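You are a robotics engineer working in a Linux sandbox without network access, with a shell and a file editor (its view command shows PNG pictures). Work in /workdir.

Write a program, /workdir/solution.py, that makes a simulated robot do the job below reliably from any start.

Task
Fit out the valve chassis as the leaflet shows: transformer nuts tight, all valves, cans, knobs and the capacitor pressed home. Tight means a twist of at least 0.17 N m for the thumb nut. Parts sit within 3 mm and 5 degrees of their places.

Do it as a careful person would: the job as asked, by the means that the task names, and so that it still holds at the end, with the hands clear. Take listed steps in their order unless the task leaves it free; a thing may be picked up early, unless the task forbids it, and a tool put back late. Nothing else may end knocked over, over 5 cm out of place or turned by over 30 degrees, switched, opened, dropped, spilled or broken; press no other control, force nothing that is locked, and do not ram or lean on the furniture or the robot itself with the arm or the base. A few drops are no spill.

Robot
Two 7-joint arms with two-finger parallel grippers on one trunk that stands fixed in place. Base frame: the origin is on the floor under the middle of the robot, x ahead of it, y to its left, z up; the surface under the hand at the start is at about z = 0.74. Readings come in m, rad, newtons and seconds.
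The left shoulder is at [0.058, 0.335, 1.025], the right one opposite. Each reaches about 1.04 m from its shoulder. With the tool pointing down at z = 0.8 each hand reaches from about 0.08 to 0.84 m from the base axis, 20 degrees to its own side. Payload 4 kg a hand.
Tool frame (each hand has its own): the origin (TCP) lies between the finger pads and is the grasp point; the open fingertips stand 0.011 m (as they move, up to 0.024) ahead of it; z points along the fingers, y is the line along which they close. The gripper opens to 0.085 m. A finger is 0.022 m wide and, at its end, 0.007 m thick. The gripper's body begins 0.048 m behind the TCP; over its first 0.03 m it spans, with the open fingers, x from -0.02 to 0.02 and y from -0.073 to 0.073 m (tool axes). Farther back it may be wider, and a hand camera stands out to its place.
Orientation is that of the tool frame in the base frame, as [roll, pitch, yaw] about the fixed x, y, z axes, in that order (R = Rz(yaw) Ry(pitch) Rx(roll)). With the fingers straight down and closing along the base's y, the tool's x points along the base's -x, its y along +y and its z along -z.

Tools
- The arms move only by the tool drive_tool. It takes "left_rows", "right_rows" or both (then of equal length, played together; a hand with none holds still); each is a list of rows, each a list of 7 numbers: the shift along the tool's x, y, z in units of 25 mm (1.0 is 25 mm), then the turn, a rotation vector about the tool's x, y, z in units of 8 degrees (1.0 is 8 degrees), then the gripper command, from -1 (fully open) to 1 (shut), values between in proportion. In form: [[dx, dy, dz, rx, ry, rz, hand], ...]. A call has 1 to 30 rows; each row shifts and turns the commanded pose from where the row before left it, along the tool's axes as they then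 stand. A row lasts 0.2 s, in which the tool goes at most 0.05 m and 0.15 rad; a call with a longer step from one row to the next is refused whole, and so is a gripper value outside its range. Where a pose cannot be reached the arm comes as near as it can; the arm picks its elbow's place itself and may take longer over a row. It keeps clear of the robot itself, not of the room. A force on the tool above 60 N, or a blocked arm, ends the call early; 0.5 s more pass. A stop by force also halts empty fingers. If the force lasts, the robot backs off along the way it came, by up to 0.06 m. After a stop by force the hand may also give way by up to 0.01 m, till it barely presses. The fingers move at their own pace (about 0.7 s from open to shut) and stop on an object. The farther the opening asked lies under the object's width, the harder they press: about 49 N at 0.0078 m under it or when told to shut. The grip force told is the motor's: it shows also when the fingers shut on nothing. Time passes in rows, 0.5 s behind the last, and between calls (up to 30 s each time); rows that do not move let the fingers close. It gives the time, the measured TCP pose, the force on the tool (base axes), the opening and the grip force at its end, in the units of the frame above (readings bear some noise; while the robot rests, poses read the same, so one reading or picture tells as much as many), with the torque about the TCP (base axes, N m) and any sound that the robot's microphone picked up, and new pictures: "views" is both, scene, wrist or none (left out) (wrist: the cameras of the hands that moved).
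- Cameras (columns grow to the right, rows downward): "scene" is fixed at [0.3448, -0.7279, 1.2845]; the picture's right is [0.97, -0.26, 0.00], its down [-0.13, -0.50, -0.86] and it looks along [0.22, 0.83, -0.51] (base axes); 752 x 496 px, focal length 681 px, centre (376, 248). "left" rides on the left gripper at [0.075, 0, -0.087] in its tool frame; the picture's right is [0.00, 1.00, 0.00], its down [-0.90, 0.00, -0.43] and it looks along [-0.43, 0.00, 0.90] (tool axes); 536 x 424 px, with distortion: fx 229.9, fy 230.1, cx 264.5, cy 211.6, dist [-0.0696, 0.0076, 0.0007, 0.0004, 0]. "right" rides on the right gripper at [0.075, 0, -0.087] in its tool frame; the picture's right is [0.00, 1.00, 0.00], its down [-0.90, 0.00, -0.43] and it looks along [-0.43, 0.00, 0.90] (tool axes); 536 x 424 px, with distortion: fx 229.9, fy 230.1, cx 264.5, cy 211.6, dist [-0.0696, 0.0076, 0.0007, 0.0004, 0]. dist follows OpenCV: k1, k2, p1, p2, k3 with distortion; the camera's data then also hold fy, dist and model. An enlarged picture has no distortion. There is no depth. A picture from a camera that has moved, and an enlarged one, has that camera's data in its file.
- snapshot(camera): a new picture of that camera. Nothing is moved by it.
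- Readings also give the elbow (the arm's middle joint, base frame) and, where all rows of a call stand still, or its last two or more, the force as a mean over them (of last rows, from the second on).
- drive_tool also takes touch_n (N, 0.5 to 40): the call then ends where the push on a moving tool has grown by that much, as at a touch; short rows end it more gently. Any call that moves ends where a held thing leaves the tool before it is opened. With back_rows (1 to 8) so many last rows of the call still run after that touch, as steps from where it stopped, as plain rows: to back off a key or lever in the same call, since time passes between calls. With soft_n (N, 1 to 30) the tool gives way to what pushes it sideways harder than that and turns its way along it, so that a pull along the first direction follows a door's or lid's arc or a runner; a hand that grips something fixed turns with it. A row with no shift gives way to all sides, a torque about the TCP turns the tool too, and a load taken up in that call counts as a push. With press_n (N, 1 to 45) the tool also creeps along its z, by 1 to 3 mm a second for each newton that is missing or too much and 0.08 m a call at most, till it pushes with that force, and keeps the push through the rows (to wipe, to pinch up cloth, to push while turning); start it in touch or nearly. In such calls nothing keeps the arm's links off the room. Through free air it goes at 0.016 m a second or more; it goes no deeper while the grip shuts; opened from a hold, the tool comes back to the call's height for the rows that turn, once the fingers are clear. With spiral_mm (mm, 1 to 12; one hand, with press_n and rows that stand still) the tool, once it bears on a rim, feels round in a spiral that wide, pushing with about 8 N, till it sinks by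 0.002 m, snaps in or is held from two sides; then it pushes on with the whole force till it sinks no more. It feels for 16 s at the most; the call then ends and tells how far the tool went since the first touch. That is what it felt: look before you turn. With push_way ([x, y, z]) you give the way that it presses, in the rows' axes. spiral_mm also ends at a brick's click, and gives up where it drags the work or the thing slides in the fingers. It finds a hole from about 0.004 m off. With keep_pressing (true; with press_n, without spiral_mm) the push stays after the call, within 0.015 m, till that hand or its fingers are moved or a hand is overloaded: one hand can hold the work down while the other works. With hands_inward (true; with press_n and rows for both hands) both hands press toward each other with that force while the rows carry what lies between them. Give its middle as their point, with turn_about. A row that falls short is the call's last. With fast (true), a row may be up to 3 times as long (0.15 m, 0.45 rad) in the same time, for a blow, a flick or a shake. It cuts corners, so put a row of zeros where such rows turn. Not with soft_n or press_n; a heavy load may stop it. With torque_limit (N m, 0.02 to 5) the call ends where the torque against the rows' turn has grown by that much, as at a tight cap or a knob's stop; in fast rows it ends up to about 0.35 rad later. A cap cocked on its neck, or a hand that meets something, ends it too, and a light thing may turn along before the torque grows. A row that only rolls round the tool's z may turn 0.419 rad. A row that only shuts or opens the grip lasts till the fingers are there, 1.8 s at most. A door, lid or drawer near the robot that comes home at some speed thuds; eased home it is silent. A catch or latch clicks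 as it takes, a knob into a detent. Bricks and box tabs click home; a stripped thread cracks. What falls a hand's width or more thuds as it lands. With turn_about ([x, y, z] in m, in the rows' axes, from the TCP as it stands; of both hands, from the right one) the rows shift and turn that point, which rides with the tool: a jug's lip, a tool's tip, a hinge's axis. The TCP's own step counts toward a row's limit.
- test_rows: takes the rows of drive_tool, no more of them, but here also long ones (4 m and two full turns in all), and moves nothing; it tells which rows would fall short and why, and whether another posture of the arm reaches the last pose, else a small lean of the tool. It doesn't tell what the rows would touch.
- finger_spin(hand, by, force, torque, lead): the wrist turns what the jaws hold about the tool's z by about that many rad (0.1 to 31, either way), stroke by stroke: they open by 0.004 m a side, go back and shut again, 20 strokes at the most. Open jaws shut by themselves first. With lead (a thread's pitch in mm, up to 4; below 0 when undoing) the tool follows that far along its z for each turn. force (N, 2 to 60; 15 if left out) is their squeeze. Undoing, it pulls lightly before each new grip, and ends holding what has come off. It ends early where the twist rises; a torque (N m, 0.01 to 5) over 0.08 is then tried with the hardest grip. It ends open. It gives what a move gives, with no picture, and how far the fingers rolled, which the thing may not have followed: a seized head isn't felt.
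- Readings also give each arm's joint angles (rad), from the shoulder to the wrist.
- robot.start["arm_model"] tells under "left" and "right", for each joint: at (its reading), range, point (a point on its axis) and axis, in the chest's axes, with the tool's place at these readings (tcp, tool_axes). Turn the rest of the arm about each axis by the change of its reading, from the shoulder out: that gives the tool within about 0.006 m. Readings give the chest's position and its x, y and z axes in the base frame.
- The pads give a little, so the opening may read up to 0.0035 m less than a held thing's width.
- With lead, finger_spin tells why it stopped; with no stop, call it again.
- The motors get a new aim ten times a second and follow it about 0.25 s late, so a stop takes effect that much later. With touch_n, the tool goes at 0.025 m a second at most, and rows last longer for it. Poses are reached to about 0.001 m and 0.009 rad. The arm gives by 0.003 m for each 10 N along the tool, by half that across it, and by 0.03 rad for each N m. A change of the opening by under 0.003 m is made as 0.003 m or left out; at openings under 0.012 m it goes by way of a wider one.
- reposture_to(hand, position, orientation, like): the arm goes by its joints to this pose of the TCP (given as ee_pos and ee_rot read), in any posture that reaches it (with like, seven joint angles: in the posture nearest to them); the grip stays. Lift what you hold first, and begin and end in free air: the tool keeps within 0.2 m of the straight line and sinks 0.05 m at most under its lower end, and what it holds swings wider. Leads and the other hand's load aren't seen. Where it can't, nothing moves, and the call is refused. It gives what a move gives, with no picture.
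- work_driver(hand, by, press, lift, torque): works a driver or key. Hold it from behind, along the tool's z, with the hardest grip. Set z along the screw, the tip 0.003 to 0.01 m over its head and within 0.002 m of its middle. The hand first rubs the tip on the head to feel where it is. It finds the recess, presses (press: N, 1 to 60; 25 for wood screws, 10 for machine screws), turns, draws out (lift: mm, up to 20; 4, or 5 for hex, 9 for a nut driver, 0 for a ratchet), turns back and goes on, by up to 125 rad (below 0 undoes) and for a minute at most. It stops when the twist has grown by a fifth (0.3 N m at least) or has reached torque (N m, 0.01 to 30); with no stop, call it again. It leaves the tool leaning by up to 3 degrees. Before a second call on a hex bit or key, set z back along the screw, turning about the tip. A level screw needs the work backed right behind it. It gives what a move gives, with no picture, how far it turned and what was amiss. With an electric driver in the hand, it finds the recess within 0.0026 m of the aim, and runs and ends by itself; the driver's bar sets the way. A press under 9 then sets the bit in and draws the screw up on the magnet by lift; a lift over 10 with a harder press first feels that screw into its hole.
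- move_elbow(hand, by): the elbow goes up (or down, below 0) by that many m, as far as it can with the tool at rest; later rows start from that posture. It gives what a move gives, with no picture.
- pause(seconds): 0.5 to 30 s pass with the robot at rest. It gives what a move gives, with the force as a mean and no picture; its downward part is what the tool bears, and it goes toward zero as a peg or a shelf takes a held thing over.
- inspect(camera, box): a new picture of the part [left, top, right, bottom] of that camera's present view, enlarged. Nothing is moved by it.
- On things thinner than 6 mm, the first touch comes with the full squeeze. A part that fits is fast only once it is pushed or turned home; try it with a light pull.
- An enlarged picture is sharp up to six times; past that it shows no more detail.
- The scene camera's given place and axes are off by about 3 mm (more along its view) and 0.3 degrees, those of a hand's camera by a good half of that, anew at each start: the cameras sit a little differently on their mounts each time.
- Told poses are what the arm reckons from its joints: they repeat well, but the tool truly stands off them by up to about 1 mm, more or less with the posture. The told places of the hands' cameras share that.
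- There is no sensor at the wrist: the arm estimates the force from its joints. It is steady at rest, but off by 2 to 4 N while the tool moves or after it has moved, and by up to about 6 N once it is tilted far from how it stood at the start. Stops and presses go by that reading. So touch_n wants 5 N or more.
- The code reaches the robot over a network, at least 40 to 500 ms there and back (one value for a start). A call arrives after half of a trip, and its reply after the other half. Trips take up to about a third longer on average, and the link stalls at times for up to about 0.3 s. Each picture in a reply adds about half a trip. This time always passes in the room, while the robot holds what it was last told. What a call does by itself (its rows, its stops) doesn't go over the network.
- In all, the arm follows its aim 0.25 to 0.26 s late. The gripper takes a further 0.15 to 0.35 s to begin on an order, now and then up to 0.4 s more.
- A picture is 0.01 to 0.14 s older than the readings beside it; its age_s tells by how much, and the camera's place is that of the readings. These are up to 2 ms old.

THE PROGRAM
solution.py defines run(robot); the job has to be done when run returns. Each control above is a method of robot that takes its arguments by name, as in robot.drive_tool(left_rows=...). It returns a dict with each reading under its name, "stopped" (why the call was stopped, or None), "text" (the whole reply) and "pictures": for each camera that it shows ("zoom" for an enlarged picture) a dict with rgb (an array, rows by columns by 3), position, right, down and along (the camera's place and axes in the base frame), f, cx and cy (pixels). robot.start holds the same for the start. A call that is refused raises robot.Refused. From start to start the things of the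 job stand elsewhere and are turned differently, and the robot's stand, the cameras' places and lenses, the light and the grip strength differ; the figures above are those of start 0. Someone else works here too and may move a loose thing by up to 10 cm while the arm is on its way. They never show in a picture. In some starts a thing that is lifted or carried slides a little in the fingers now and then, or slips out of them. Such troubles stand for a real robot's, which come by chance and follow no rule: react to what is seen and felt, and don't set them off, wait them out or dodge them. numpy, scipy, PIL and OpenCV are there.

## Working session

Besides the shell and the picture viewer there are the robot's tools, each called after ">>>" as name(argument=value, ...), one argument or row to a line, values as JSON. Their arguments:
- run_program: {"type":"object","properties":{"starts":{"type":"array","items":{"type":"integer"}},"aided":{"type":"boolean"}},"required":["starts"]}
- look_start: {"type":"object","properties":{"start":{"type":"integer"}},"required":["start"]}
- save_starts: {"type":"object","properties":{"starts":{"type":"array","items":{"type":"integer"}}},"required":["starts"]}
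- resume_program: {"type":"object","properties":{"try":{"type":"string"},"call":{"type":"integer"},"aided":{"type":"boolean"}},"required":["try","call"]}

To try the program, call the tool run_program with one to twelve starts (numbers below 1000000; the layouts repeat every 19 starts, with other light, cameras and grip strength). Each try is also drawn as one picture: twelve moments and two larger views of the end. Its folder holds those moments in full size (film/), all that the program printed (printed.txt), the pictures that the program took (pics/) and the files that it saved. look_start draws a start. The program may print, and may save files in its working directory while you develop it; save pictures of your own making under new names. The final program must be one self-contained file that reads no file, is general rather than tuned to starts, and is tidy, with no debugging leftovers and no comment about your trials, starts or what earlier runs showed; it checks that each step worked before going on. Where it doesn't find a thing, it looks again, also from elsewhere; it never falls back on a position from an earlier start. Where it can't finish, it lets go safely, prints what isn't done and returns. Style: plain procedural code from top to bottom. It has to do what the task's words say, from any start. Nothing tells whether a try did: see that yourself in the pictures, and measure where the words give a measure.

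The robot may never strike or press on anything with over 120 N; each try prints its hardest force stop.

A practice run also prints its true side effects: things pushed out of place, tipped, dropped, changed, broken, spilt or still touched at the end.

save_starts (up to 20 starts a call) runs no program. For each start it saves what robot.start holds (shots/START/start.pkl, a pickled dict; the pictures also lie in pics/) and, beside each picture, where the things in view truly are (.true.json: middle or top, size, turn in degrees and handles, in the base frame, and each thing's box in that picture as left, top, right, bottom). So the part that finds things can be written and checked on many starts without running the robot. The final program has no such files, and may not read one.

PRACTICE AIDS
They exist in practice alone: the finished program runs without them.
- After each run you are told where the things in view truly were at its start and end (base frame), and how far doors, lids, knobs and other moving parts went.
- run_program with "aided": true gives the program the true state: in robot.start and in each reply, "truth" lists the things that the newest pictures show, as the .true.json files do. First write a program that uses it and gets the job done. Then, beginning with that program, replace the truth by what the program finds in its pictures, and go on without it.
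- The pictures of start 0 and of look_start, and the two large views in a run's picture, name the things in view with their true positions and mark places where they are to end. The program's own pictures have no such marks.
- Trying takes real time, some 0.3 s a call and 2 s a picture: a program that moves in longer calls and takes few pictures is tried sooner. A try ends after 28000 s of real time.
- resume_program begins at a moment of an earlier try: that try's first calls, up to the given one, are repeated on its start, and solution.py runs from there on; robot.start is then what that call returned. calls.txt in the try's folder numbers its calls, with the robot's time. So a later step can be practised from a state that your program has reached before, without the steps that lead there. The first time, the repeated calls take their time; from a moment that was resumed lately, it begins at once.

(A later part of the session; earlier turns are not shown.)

```bash
cd /workdir; wc -l src/*.py; awk 'length>120' src/*.py; cat build.sh; cat exp/cfg.json; ls
```

```text
   85 src/10_head.py
  200 src/15_models.py
  282 src/20_arm.py
  150 src/30_camera.py
  373 src/40_find.py
  114 src/50_look.py
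  244 src/60_plan.py
  295 src/70_act.py
   72 src/90_run.py
 1815 total
#!/bin/bash
cd /workdir
if [ -n "$1" ]; then cat $(ls src/*.py | grep -v 90_run) "$@" > solution.py; else cat src/*.py > solution.py; fi
python3 -m py_compile solution.py
{"all": {"steps":[3,8,11,14],"capsize":{"capacitor":1,"screening can":1,"coil can":1}}}
__pycache__
build.sh
data
exp
pics
runs
shots
solution.py
src
start0
tmp
```

```bash
cd /workdir; cat src/10_head.py src/15_models.py src/20_arm.py
```

```text
"""Fit out the valve chassis in the leaflet's order."""
from contextlib import suppress
from functools import cache
from itertools import combinations, groupby, islice, product
from types import SimpleNamespace

import cv2
import numpy as np
from scipy.optimize import least_squares, milp
from scipy.spatial.transform import Rotation

HANDS = ("left", "right")
OTHER = {"left": "right", "right": "left"}
SIDE = {"left": 1.0, "right": -1.0}
UP, HALF_TURN = np.array([0.0, 0.0, 1.0]), np.diag([1.0, -1.0, -1.0])
TABLE, FAR_EDGE = 0.74, 0.97
FULL_OPEN = 0.085
MAT = np.array([80.0, 140.0, 118.0])
CAMERA_AT = np.array([0.075, 0.0, -0.087])
CAMERA_AXES = np.array([[0.0, -0.903, -0.43], [1.0, 0.0, 0.0], [0.0, -0.43, 0.903]])
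PICTURE_SIZE, FOCAL = np.array([536, 424]), 230
SHOULDER = {hand: np.array([0.058, 0.335 * SIDE[hand], 1.025]) for hand in HANDS}
UPPER_ARM, FOREARM, WRIST_BACK = 0.4208, 0.3143, 0.3095
MAX_STRETCH, LOADED_STRETCH = 0.732, 0.705
USUAL_JOINTS = [0.0, 0.45, 0.0, 1.35, 0.0, 1.35, 0.0]
LEAST_JOINTS, MOST_JOINTS = [-1.7, 0.0, -1.7, 0.0, -2.3, -0.5, -3.0], [1.7, 1.5, 1.7, 2.6, 2.3, 2.02, 3.0]
ARM_STIFFNESS, PRESS_SLANT, GRIP_SHARE = 1500, 0.33, 0.66
DETOUR, LOOK_SLACK = 12.0, 0.1


class Trouble(Exception):
    """A step did not work out as it should."""


# ---------------------------------------------------------------- geometry

def unit(v):
    v = np.asarray(v, float)
    return v / np.linalg.norm(v)


def turn(vector):
    """Rotation matrix of a rotation vector."""
    x, y, z = vector
    angle = np.sqrt(x * x + y * y + z * z)
    if angle < 1e-12:
        return np.eye(3)
    k = np.array([[0, -z, y], [z, 0, -x], [-y, x, 0]]) / angle
    return np.eye(3) + np.sin(angle) * k + (1 - np.cos(angle)) * k @ k


def turn_vector(matrix):
    return Rotation.from_matrix(matrix).as_rotvec()


def yawed(angle):
    return turn([0.0, 0.0, angle])


def heading(angle):
    return np.array([np.cos(angle), np.sin(angle), 0.0])


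def swing(a, b):
    """Rotation vector of the shortest turn from direction a to direction b."""
    axis = np.cross(a, b)
    size = np.linalg.norm(axis)
    return axis * (np.arctan2(size, a @ b) / size) if size > 1e-9 else np.zeros(3)


def tool_axes(camera_side, pointing):
    """Tool orientation with the fingers along `pointing` and the camera toward `camera_side`."""
    z = unit(pointing)
    x = unit(camera_side - z * (camera_side @ z))
    return np.column_stack([x, np.cross(z, x), z])


def tip_ahead(opening):
    """How far the fingertips stand ahead of the TCP at this opening."""
    return np.sqrt(0.0575 ** 2 - (opening / 2 - 0.0057) ** 2) - 0.033


def lowest_tip(axes):
    """The point, in the tool frame, with which the shut fingers first touch a level surface."""
    return np.array([-0.011 * np.clip(axes[2, 0] / 0.1, -1, 1), 0, tip_ahead(0.0)])


# ---------------------------------------------------------------- what the things look like (mm, RGB)

def features(rgb):
    """Colours as two hue values and a brightness, all zero on the bench mat."""
    def raw(colour):
        red, green, blue = np.moveaxis(np.asarray(colour, np.float32), -1, 0)
        total = red + green + blue + 30
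        return np.stack([10 * (red - green) / total, 10 * (blue - green) / total, np.log(total)], -1)
    return raw(rgb) - raw(MAT)


def band(low, high, radius, colour, at=(0, 0), taper=1.0, glass=0.0):
    """A round piece of a shape, from `low` to `high` along the shape's axis.

    With `glass` it takes on the hue of what lies under it, and that share of its brightness."""
    angles = np.arange(12) * np.pi / 6
    return prism(low, high, 1.02 * radius * np.column_stack([np.cos(angles), np.sin(angles)]), colour, at, taper, glass)


def block(low, high, size, colour, at=(0, 0)):
    corners = np.tile([[1, 1], [-1, 1], [-1, -1], [1, -1]], (3, 1))
    return prism(low, high, corners * size / 2, colour, at, 1.0, 0.0)


def prism(low, high, outline, colour, at, taper, glass):
    points = np.column_stack([np.vstack([outline, outline * taper]) + at, np.repeat([low, high], 12)])
    return points, [*features(colour).tolist(), 1.0], glass


def shape(pieces, length, radius=0.0, count=0, pins=0.0, dome=0.0):
    """A kind of thing. Its frame lies at the middle of its length, with z from its base to its top."""
    points = (np.array([piece[0] for piece in pieces]) - [0, 0, length / 2]) / 1000
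    return SimpleNamespace(points=points, colours=np.array([piece[1] for piece in pieces]),
                           glass=np.array([piece[2] for piece in pieces]),
                           length=length / 1000, radius=radius / 1000, count=count, pins=pins / 1000, dome=dome / 1000)


def valve(length, radius, count, pins, base, base_colour):
    tint, dome = (31, 59, 47), length - 0.6 * radius
    return shape([band(base, dome, radius, tint, glass=1.8),
                  band(dome, length, 0.9 * radius, tint, taper=0.5, glass=1.0),
                  band(0, 6.5, pins, (95, 115, 105)),
                  band(6.5, base, radius, base_colour),
                  band(base, dome, 0.7 * radius, (62, 68, 62)),
                  band(dome, length - 1.5, 0.75 * radius, (62, 73, 66), taper=0.5)],
                 length, radius, count, pins, dome=radius)


def standing_valve(length, radius, base):
    equator = length - radius
    return shape([band(6.5, base, radius, (12, 26, 20), glass=0.5),
                  band(base, equator, radius, (52, 96, 79), glass=0.5),
                  band(base, equator, 0.62 * radius, (24, 48, 39), glass=0.5),
                  band(equator - 0.25 * radius, equator + 0.25 * radius, 0.97 * radius, (42, 62, 57)),
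                  band(equator + 0.25 * radius, equator + 0.35 * radius, 0.75 * radius, (100, 100, 103)),
                  band(equator + 0.4 * radius, equator + 0.5 * radius, 0.27 * radius, (195, 195, 200))], length)


def transformer(side, face):
    size = SIZES["transformer"]
    return shape([block(0.2, 35, size, side), block(0.1, 0.2, size, face), block(35, 35.1, size, face),
                  block(35.1, 37, (44, 24), YELLOW),
                  *[band(low, low + 0.1, 3.8, BLACK, (0, y)) for low in (0, 35.1) for y in (-26, 26)]], 37, 26, 1)


def nut(collar, side, face):
    return shape([band(0, 0.1, 4, BORE), band(0.1, 0.2, 7, face), band(0.2, 5, 7, collar), band(5, 5.1, 12.4, face),
                  band(5.1, 15.8, 12.4, side), band(15.8, 15.9, 12.4, face), band(15.9, 16, 3, BORE)], 16, 12.6, 2)


def knob(side, face, inlay):
    return shape([band(0, 0.1, 3.3, BORE), band(0.1, 0.2, 12.8, face), band(0.2, 16, 12.8, side),
                  band(16, 17.9, 12.8, face, taper=0.86), band(17.9, 18, 8, inlay)], 18, 12.8, 2)


def rack(size, holes):
    return shape([block(0, 15, size, RACK_SIDE), block(15, 15.1, size, WOOD),
                  *[band(15.1, 15.2, radius, (85, 65, 45), (x, y)) for x, y, radius in holes]], 15)


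BLACK, YELLOW, CREAM, STEEL = (12, 15, 12), (210, 175, 50), (225, 220, 187), (115, 119, 115)
BRASS, WOOD, ALUMINIUM, BLUE = (180, 148, 36), (225, 190, 120), (196, 198, 194), (29, 63, 130)
RACK_SIDE, CHASSIS_SIDE, BORE, COPPER = (66, 57, 26), (43, 68, 56), (40, 35, 15), (220, 160, 70)
BACKDROPS = np.column_stack([features([MAT, WOOD, ALUMINIUM]), np.zeros(3)])
PLATE, RING_TOP, PLATE_SIZE = 45, 54, (298, 158)
STUDS, SHAFTS, LABELS = ((-108, 0), (-108, 52)), ((20, -57), (100, -57)), ((-14, -60), (66.5, -60))
SOCKETS = {"capacitor": (16.4, 10.6, (58, 85, 165), [(-108, -54)]),
           "large valve": (16.9, 11.2, (55, 55, 53), [(-38, 52)]),
           "tall valve": (11.9, 7.8, (95, 67, 55), [(20, 52), (70, 52), (120, 52)]),
           "small valve": (10.2, 5.3, (200, 198, 186), [(-40, -2), (40, -2), (120, -2)]),
           "coil can": (13.4, 9.2, (195, 115, 50), [(0, -2), (80, -2)])}
RINGS = [(at, outer, inner, colour) for outer, inner, colour, places in SOCKETS.values() for at in places]
RACK_HOLES = {"small rack": [(-65, 0, 8), (-5, 0, 8), (60, 0, 9.5)],
              "large rack": [(-55, 30, 5.5), (0, 30, 5.5), (55, 30, 5.5),
                             (-85, -30, 10), (-25, -30, 6.8), (30, -30, 6.8), (85, -30, 6.8)]}
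LANDMARKS = ([(*at, RING_TOP) for at, *_ in RINGS] + [(*at, PLATE) for at in SHAFTS + LABELS]
             + [(x * PLATE_SIZE[0] / 2, y * PLATE_SIZE[1] / 2, PLATE) for x in (-1, 1) for y in (-1, 1)])
LEAFLET_WIDTH, LEAFLET_SLANT, LEAFLET_LEAN = 0.411, 0.3, np.radians(30)
FLAT_PARTS, CANS = ("transformer", "nut", "knob"), ("capacitor", "screening can", "coil can")
USUAL_FIT = {"small valve": 0.72, "tall valve": 0.74, "large valve": 0.73, "screening can": 0.76}
SIZES = {"chassis": (300, 160), "small rack": (190, 60), "large rack": (230, 120), "transformer": (52, 72)}
EASEL = np.array([[x, y, z] for x, z in [(0, 0), (150, 260), (200, 0)] * 4 for y in (-205, 205)])
SHAPES = {
    "chassis": shape([block(0, PLATE, SIZES["chassis"], CHASSIS_SIDE), block(PLATE, PLATE + 0.1, PLATE_SIZE, ALUMINIUM),
                      *[block(PLATE + 0.1, PLATE + 0.2, (34, 8), (110, 110, 108), at) for at in LABELS],
                      *[band(PLATE, RING_TOP, outer, colour, at) for at, outer, inner, colour in RINGS],
                      *[band(RING_TOP, RING_TOP + 0.1, inner, (42, 36, 32), at) for at, outer, inner, colour in RINGS],
                      *[band(PLATE, 91, 2.5, STEEL, at) for at in STUDS],
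                      *[band(PLATE, 48, 6.5, YELLOW, at) for at in SHAFTS],
                      *[band(48, 60.5, 3, STEEL, at) for at in SHAFTS]], 0),
    "leaflet": shape([(EASEL, [*features((175, 172, 165)).tolist(), 1.0], 0.0)], 0),
    "small rack": rack(SIZES["small rack"], RACK_HOLES["small rack"]),
    "large rack": rack(SIZES["large rack"], RACK_HOLES["large rack"]),
    "transformer": transformer((52, 72, 55), (12, 27, 18)),
    "nut": nut((150, 120, 30), (150, 128, 35), (60, 75, 20)),
    "capacitor": shape([band(0, 6.5, 7, (65, 105, 90)), band(6.5, 64.5, 15.5, BLUE), band(64.5, 65, 13, (35, 65, 56))],
                       65, 15.5, 1, 8),
    "large valve": valve(89, 15.5, 1, 9, 26, (60, 44, 37)),
    "tall valve": valve(73, 11, 3, 6, 10, (130, 152, 140)),
    "small valve": valve(51, 9.5, 3, 5, 10, (130, 152, 140)),
    "screening can": shape([band(0, 0.1, 11, BLACK), band(0.1, 58, 13, (31, 37, 35)),
                            band(58, 58.9, 7, (130, 140, 132)), band(58.9, 59, 4, BLACK)], 59, 13, 3),
    "coil can": shape([band(0, 6.5, 6, (65, 105, 85)), band(6.5, 54.5, 13, (105, 66, 23)), band(54.5, 56, 3, BLACK)],
                      56, 13, 2, 7),
    "knob": knob((190, 186, 150), (160, 155, 120), (45, 58, 18)),
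}
# Seen from above, a standing part's side is dim or mirrors what it stands on, and its top mirrors the lamps.
STANDING = {
    "transformer": transformer((12, 27, 18), (52, 72, 55)),
    "nut": nut((150, 105, 20), (50, 62, 22), BRASS),
    "capacitor": shape([band(6.4, 6.5, 15.5, (75, 103, 160)), band(6.5, 64.5, 16, (16, 52, 80), glass=0.5),
                        band(64.5, 65, 13, (175, 175, 180))], 65),
    "large valve": standing_valve(89, 15.5, 26),
    "tall valve": standing_valve(73, 11, 10),
    "small valve": standing_valve(51, 9.5, 10),
    "screening can": shape([band(-0.2, -0.1, 11, (4, 4, 4)), band(-0.1, 0, 13, (62, 71, 66)),
                            band(0, 58, 13, (19, 46, 36), glass=1.0), band(58, 58.1, 13, (51, 54, 52)),
                            band(58.1, 58.9, 6.7, (212, 215, 215)), band(58.9, 59, 4.2, (65, 65, 65))], 59),
    "coil can": shape([band(6.4, 6.5, 13, COPPER), band(6.5, 54.5, 13, (42, 54, 28), glass=1.0),
                       band(54.5, 54.6, 13, COPPER), band(54.6, 56, 3, (80, 72, 58))], 56),
    "knob": knob((107, 115, 86), CREAM, YELLOW),
}
PARTS = [kind for kind, model in SHAPES.items() if model.count]

# The leaflet's steps: each kind with its places on the chassis and the height of its base there.
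LEAFLET = [("transformer", [(-108, 26)], PLATE),
           ("nut", STUDS, 80),
           *[(kind, SOCKETS[kind][3], 47.5) for kind in ("capacitor", "large valve", "tall valve", "small valve")],
           ("screening can", SOCKETS["small valve"][3], 46.5),
           ("coil can", SOCKETS["coil can"][3], 47.5),
           ("knob", SHAFTS, 50)]
STEPS = [(kind, (*at, base + 500 * SHAPES[kind].length)) for kind, places, base in LEAFLET for at in places]


def thing(kind, centre, axes):
    return SimpleNamespace(kind=kind, centre=np.array(centre, float), axes=axes, fit=-1.0)


def spot_on(item, x, y, z):
    """A point given in mm in a thing's frame."""
    return item.centre + np.array([x, y, z]).T @ item.axes.T / 1000


def half_height(kind, axes):
    """How far a part that is turned like this reaches up and down from its middle."""
    model = SHAPES[kind]
    if kind in SIZES:
        return np.abs(axes[2]) @ [*SIZES[kind], 1000 * model.length] / 2000
    return model.radius * np.hypot(*axes[:2, 2]) + model.length / 2 * abs(axes[2, 2])


def solids_of(item):
    """A thing as boxes (three half sizes) and cylinders (radius and half length), each with its centre and axes."""
    model = SHAPES[item.kind]
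    if item.kind == "chassis":
        posts = [(at, outer, RING_TOP) for at, outer, *_ in RINGS]
        posts += [(at, 2.5, 91) for at in STUDS] + [(at, 3, 60.5) for at in SHAFTS]
        box = spot_on(item, 0, 0, PLATE / 2), item.axes, np.array([*SIZES["chassis"], PLATE]) / 2000
        return [box] + [(spot_on(item, *at, top / 2), item.axes, np.array([radius, top / 2]) / 1000)
                        for at, radius, top in posts]
    if item.kind == "leaflet":
        axes, half = item.axes @ turn([0, LEAFLET_LEAN, 0]), np.array([0.3, LEAFLET_WIDTH + 0.01, LEAFLET_SLANT]) / 2
        return [(item.centre + axes @ (half * [1, 0, 1]), axes, half)]
    if item.kind in SIZES:
        return [(item.centre, item.axes, np.array([*SIZES[item.kind], 1000 * model.length]) / 2000)]
    return [(item.centre, item.axes, np.array([model.radius, model.length / 2]))]


def clearance(points, solids):
    """The least distance of these points from the solids; below 0 inside one."""
    least = 1.0
    for centre, axes, half in solids:
        local = np.abs((points - centre) @ axes)
        if len(half) == 2:
            local = np.column_stack([np.hypot(local[:, 0], local[:, 1]), local[:, 2]])
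        beyond = local - half
        least = min(least, (np.linalg.norm(np.maximum(beyond, 0), axis=1) + np.minimum(beyond.max(1), 0)).min())
    return least


# ---------------------------------------------------------------- arms

def pose_of(job, hand):
    return np.array(job.now[hand + "_ee_pos"]), Rotation.from_euler("xyz", job.now[hand + "_ee_rot"]).as_matrix()


def apart(a, b):
    """The distance and the angle between two poses."""
    return np.linalg.norm(a[0] - b[0]), np.arccos(np.clip((np.trace(a[1].T @ b[1]) - 1) / 2, -1, 1))


def alike(a, b, distance, angle):
    """Whether two poses lie within this distance and angle of each other."""
    return np.less(apart(a, b), (distance, angle)).all()


def shifted(pose, by):
    return pose[0] + by, pose[1]


def backed_off(pose, distance):
    return shifted(pose, -distance * pose[1][:, 2])


def posture(hand, pose):
    """Stretch, wrist bend, wrist roll and forward tilt of the upper arm at a pose, with the elbow uppermost."""
    reach = pose[0] - WRIST_BACK * pose[1][:, 2] - SHOULDER[hand]
    stretch = np.linalg.norm(reach)
    line, span = reach / stretch, min(max(stretch, 0.12), UPPER_ARM + FOREARM - 1e-4)
    along = (UPPER_ARM ** 2 - FOREARM ** 2 + span ** 2) / (2 * span)
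    elbow = along * line + np.sqrt(UPPER_ARM ** 2 - along ** 2) * unit(UP - line * line[2])
    x, y, z = unit(reach - elbow) @ pose[1]
    return stretch, np.arctan2(np.hypot(x, y), z), np.arctan2(-y, x), np.arccos(line[2]) - np.arccos(along / UPPER_ARM)


def off_trunk(hand, pose):
    """How far the wrist keeps from the trunk's middle and from the other shoulder."""
    x, y, _ = backed_off(pose, WRIST_BACK)[0]
    return np.hypot(x - SHOULDER[hand][0], max(y * SIDE[hand], 0))


def strain(hand, *poses):
    """0 for easy poses, growing toward the arm's limits; above 1 they are not to be used."""
    limits = [max((stretch - 0.68) / (MAX_STRETCH - 0.68), (0.34 - stretch) / 0.06, (bend - 1.7) / 0.25,
                  (0.7 - bend) / 0.35, (abs(roll) - 2.4) / 0.45, (0.38 - tilt) / 0.2)
              for stretch, bend, roll, tilt in (posture(hand, pose) for pose in poses)]
    return max(0.0, *limits, *[(0.22 - off_trunk(hand, pose)) / 0.06 for pose in poses])


def within_reach(hand, pose, kind=None):
    """The pose, drawn in toward the shoulder if the arm, holding a part of this kind, would be overstretched."""
    reach = pose[0] - WRIST_BACK * pose[1][:, 2] - SHOULDER[hand]
    most = LOADED_STRETCH if kind == "transformer" else MAX_STRETCH
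    share = min(1.0, np.sqrt(most ** 2 - reach[2] ** 2) / np.linalg.norm(reach[:2]))
    return shifted(pose, (share - 1) * reach * [1, 1, 0])


@cache
def gripper_points(opening):
    """Points all over the hand at this opening, in the tool frame: one half as boxes with a spacing, then mirrored."""
    gap, tip = 500 * opening, 1000 * tip_ahead(opening)
    boxes = [(-11, 11, gap, gap + 7, tip - 4, tip, 6),
             *[(-11, 11, gap, gap + 10.4 + 0.4 * back, tip - back, tip - back, 7) for back in (7, 13, 20, 27, 34)],
             (-15, 15, gap + 7, gap + 28, tip - 46, tip - 39, 10), (-18, 18, gap + 10, 0.7 * gap + 40, -37, -37, 12),
             (-20, 20, 0, 0.4 * gap + 53, -52, -52, 14), (-20, 20, 0, 73, -75, -75, 14),
             (-55, 100, 0, 18, -83, -83, 18), (-55, 100, 0, 38, -120, -100, 26),
             (-45, 80, 0, 48, -170, -140, 32), (-45, 45, 0, 45, -330, -220, 55)]
    points = []
    for *bounds, spacing in boxes:
        points += product(*[np.linspace(low, high, int(np.ceil((high - low) / spacing)) + 1)
                            for low, high in np.reshape(bounds, (3, 2))])
    return np.vstack([points, np.multiply(points, [1, -1, 1])]) / 1000


def hand_points(pose, opening, hold=None):
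    """Points all over the hand, and over what it holds, in the base frame."""
    points = gripper_points(round(opening, 3))
    if hold:
        points = np.vstack([points, hold.centre + SHAPES[hold.kind].points.reshape(-1, 3)[::3] @ hold.axes.T])
    return pose[0] + points @ pose[1].T


def hand_solids(job, hand, pose):
    """A hand at a pose, with what it holds, as solids."""
    boxes = [((0, 0, -5), (15, 500 * job.now[hand + "_width"] + 28, 29)), ((0, 0, -55), (20, 73, 25)),
             ((22, 0, -125), (78, 48, 45)), ((0, 0, -250), (45, 80))]
    solids = [(pose[0] + pose[1] @ centre / 1000, pose[1], np.array(half) / 1000) for centre, half in boxes]
    return solids + (solids_of(carried(job.hold[hand], pose)) if job.hold[hand] else [])


def obstacles(job, without=None):
    """The solids of all that is known to stand on or round the bench."""
    wall = np.array([0.6, job.wall + 0.5, 1.0]), np.eye(3), np.array([1.0, 0.5, 1.0])
    clutter = np.array([FAR_EDGE + 0.5, 0.0, TABLE]), np.eye(3), np.array([0.5, 1.0, 0.08])
    items = [item for item in fixtures(job) + job.loose if item is not without]
    return [wall, clutter] + [solid for item in items for solid in solids_of(item)]


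def room_at(solids, poses, opening, hold=None):
    """The least gap between a hand at these poses and the solids or the bench."""
    points = np.vstack([hand_points(pose, opening, hold) for pose in poses])
    return min(clearance(points, solids), points[:, 2].min() - TABLE)


def line_to(start, goal, step=0.045):
    """Poses, a row apart, along a straight line."""
    distance, angle = apart(start, goal)
    spin = turn_vector(goal[1] @ start[1].T)
    count = int(np.ceil(max(distance / step, angle / 0.13, 1)))
    return [(start[0] + (goal[0] - start[0]) * share, turn(spin * share) @ start[1])
            for share in np.arange(1, count + 1) / count]


def arc_to(hand, start, goal, roll):
    """Poses, a row apart, with the wrist going straight and rolling, from `roll` on, the way round that it can."""
    lean = swing(start[1][:, 2], goal[1][:, 2])
    twist = turn_vector((turn(lean) @ start[1]).T @ goal[1])[2]
    wrist, last_wrist = backed_off(start, WRIST_BACK)[0], backed_off(goal, WRIST_BACK)[0]

    def at(share):
        axes = turn(lean * share) @ start[1] @ yawed(twist * share)
        return wrist + (last_wrist - wrist) * share + WRIST_BACK * axes[:, 2], axes

    rolls = np.unwrap([roll] + [posture(hand, at(share))[2] for share in np.linspace(0, 1, 9)])
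    twist -= 2 * np.pi * np.round(rolls[-1] / (2 * np.pi))
    fine = [at(share) for share in np.linspace(0, 1, 21)]
    count = int(np.ceil(max(1, *(20 * max(np.divide(apart(a, b), (0.047, 0.14))) for a, b in zip(fine, fine[1:])))))
    return [at(share) for share in np.arange(1, count + 1) / count]


def route(job, hand, goal, other_pose):
    """The lowest way to a pose that keeps the hand and its load clear of everything, the other hand included."""
    start, hold = job.aim[hand], job.hold[hand]
    solids = obstacles(job) + hand_solids(job, OTHER[hand], other_pose)
    opening = max(job.now[hand + "_width"], job.opening[hand])
    roll = SIDE[hand] * job.now[hand + "_joint angles"][6]
    lowest, highest = sorted((start[0][2], goal[0][2]))
    ways = []
    for back, aside in ((0, 0), (0.08, 0), (0, 0.06), (0.16, 0), (0.08, 0.12)):
        for height in (lowest, *(highest + np.array([0, 0.025, 0.05, 0.08, 0.12]))):
            lifts = [np.array([-back * (pose[0][0] > 0.6), aside * SIDE[hand], max(height - pose[0][2], 0)])
                     for pose in (start, goal)]
            first, last = (within_reach(hand, shifted(pose, lift), hold and hold.kind) if lift.any() else pose
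                           for pose, lift in zip((start, goal), lifts))
            across = arc_to(hand, first, last, roll)
            path = line_to(start, first) * (first is not start) + across + line_to(last, goal) * (last is not goal)
            checked = [pose for a, b in zip([start] + path, path) for pose in line_to(a, b, 0.024)
                       if min(np.linalg.norm((pose[0] - end[0])[:2]) for end in (start, goal)) > 0.003]
            ways.append((room_at(solids, [first, last] + checked, opening, hold), path))
            if ways[-1][0] > 0.013:
                return path
    return max(ways, key=lambda way: way[0])[1]


def rows_along(start, poses, opening):
    """Poses as the rows of drive_tool."""
    grip = float(np.clip(1 - 2 * opening / FULL_OPEN, -1, 1))
    rows = []
    for (position, axes), (next_position, next_axes) in zip([start] + poses, poses):
        shift, spin = (next_position - position) @ axes / 0.025, turn_vector(axes.T @ next_axes) / np.radians(8)
        rows.append([*shift.tolist(), *spin.tolist(), grip])
    return rows


def padded(paths):
    count = max(len(poses) for poses in paths.values())
    return {hand: poses + poses[-1:] * (count - len(poses)) for hand, poses in paths.items()}


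def drive(job, paths, **options):
    """Run one hand, or both together, through lists of poses. Tells why they stopped early, if they did."""
    paths = padded(paths)
    rows = {hand + "_rows": rows_along(job.aim[hand], poses, job.opening[hand]) for hand, poses in paths.items()}
    for first in range(0, max(map(len, rows.values())), 30):
        batch = {name: each[first:first + 30] for name, each in rows.items()}
        job.now = job.robot.drive_tool(**batch, views="none", **options)
        if job.now["stopped"]:
            break
    for hand, poses in paths.items():
        measured = pose_of(job, hand)
        distance, angle = apart(poses[-1], measured)
        trust = 1.0 if job.now["stopped"] or "press_n" in options or distance > 0.0025 or angle > 0.02 else 0.3
        job.aim[hand] = (poses[-1][0] + trust * (measured[0] - poses[-1][0]),
                         turn(trust * turn_vector(measured[1] @ poses[-1][1].T)) @ poses[-1][1])
    for hand, hold in job.hold.items():
        if hold and (job.now[hand + "_width"] < 0.008 or "left the tool" in (job.now["stopped"] or "")):
            job.hold[hand] = None
            raise Trouble(f"the {hold.kind} slipped out of the fingers")
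    return job.now["stopped"]


def glide(job, hand, goal, **options):
    """A short straight move; in small steps where it is to end at a touch."""
    return drive(job, {hand: line_to(job.aim[hand], goal, 0.005 if "touch_n" in options else 0.045)}, **options)


def would_meet(job, paths):
    """Whether the two hands would come close to each other if they went their ways together."""
    left, right = padded(paths).values()
    first, second = paths
    return any(clearance(hand_points(a, FULL_OPEN, job.hold[first]), hand_solids(job, second, b)) < 0.03
               for a, b in zip(left[2:-1], right[2:-1]))


def parked(job, hand):
    """A pose out of the other hand's way; on the left it has to keep off the wall."""
    aside = min(job.wall - 0.21, 0.55) if hand == "left" else -0.46
    return np.array([0.44, aside, 0.98]), tool_axes(heading(0), -UP)


def tangled(job, hand):
    joints = np.array(job.now[hand + "_joint angles"])
    return ((joints < LEAST_JOINTS) | (joints > MOST_JOINTS)).any()


def tool_at(job, hand, joints):
    """The tool's pose at these joint angles."""
    model, chest = job.robot.start["arm_model"][hand], np.transpose(job.robot.start["chest axes"])
    position, axes = np.array(model["tcp"]), np.transpose(model["tool_axes"])
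    for point, axis, angle in reversed(list(zip(model["point"], model["axis"], joints - model["at"]))):
        spin = turn(angle * np.array(axis))
        position, axes = point + spin @ (position - point), spin @ axes
    return job.robot.start["chest position"] + chest @ position, chest @ axes


def untangle(job, hand):
    """Bring an arm whose shoulder or wrist has swung over back to its usual posture, in stages, high over the bench."""
    if tangled(job, hand):
        drive(job, {hand: route(job, hand, shifted(parked(job, hand), 0.02 * UP), job.aim[OTHER[hand]])})
    if tangled(job, hand):
        for joints in np.linspace(job.now[hand + "_joint angles"], USUAL_JOINTS, 5)[1:]:
            position, axes = tool_at(job, hand, joints)
            with suppress(job.robot.Refused):
                job.now = job.robot.reposture_to(hand=hand, position=position.tolist(), like=joints.tolist(),
                                                 orientation=Rotation.from_matrix(axes).as_euler("xyz").tolist())
        job.aim[hand] = pose_of(job, hand)


def raise_elbow(job, hand):
    """Bring the elbow of an empty hand back on top, from where it has swung to in the course of the work."""
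    sag = SHOULDER[hand][2] + UPPER_ARM * np.cos(posture(hand, job.aim[hand])[3]) - job.now[hand + "_elbow"][2]
    if sag > 0.02 and not job.hold[hand]:
        with suppress(job.robot.Refused):
            job.now = job.robot.move_elbow(hand=hand, by=float(sag))


def travel(job, goals, slack=0.01):
    """Bring hands to their poses through free air: together, or in the order given where they would meet."""
    for _ in range(3):
        due = [hand for hand, goal in goals.items() if not alike(job.aim[hand], goal, 0.004, 0.03)]
        if not due:
            return
        for hand in due:
            untangle(job, hand)
            raise_elbow(job, hand)
        others = [job.aim[OTHER[due[0]]], goals[due[0]]]
        paths = {hand: route(job, hand, goals[hand], other) for hand, other in zip(due, others)}
        for group in [{hand: paths[hand]} for hand in due] if len(due) == 2 and would_meet(job, paths) else [paths]:
            if drive(job, group):
                raise Trouble("an arm was stopped on its way")
    missed = [goal for hand, goal in goals.items() if apart(job.aim[hand], goal)[0] > slack]
    if missed:
        job.unreached += missed
        raise Trouble("an arm did not get where it should")


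def send(job, hand, goal, slack=0.01):
    """One hand goes to a pose while the other gets out of its way."""
    travel(job, {OTHER[hand]: parked(job, OTHER[hand]), hand: goal}, slack)


def set_grip(job, hand, opening):
    job.opening[hand] = opening
    drive(job, {hand: [job.aim[hand]]})
    return job.now[hand + "_width"]


def let_go(job, hand, slack):
    job.hold[hand] = None
    set_grip(job, hand, min(job.now[hand + "_width"] + slack, FULL_OPEN))
```

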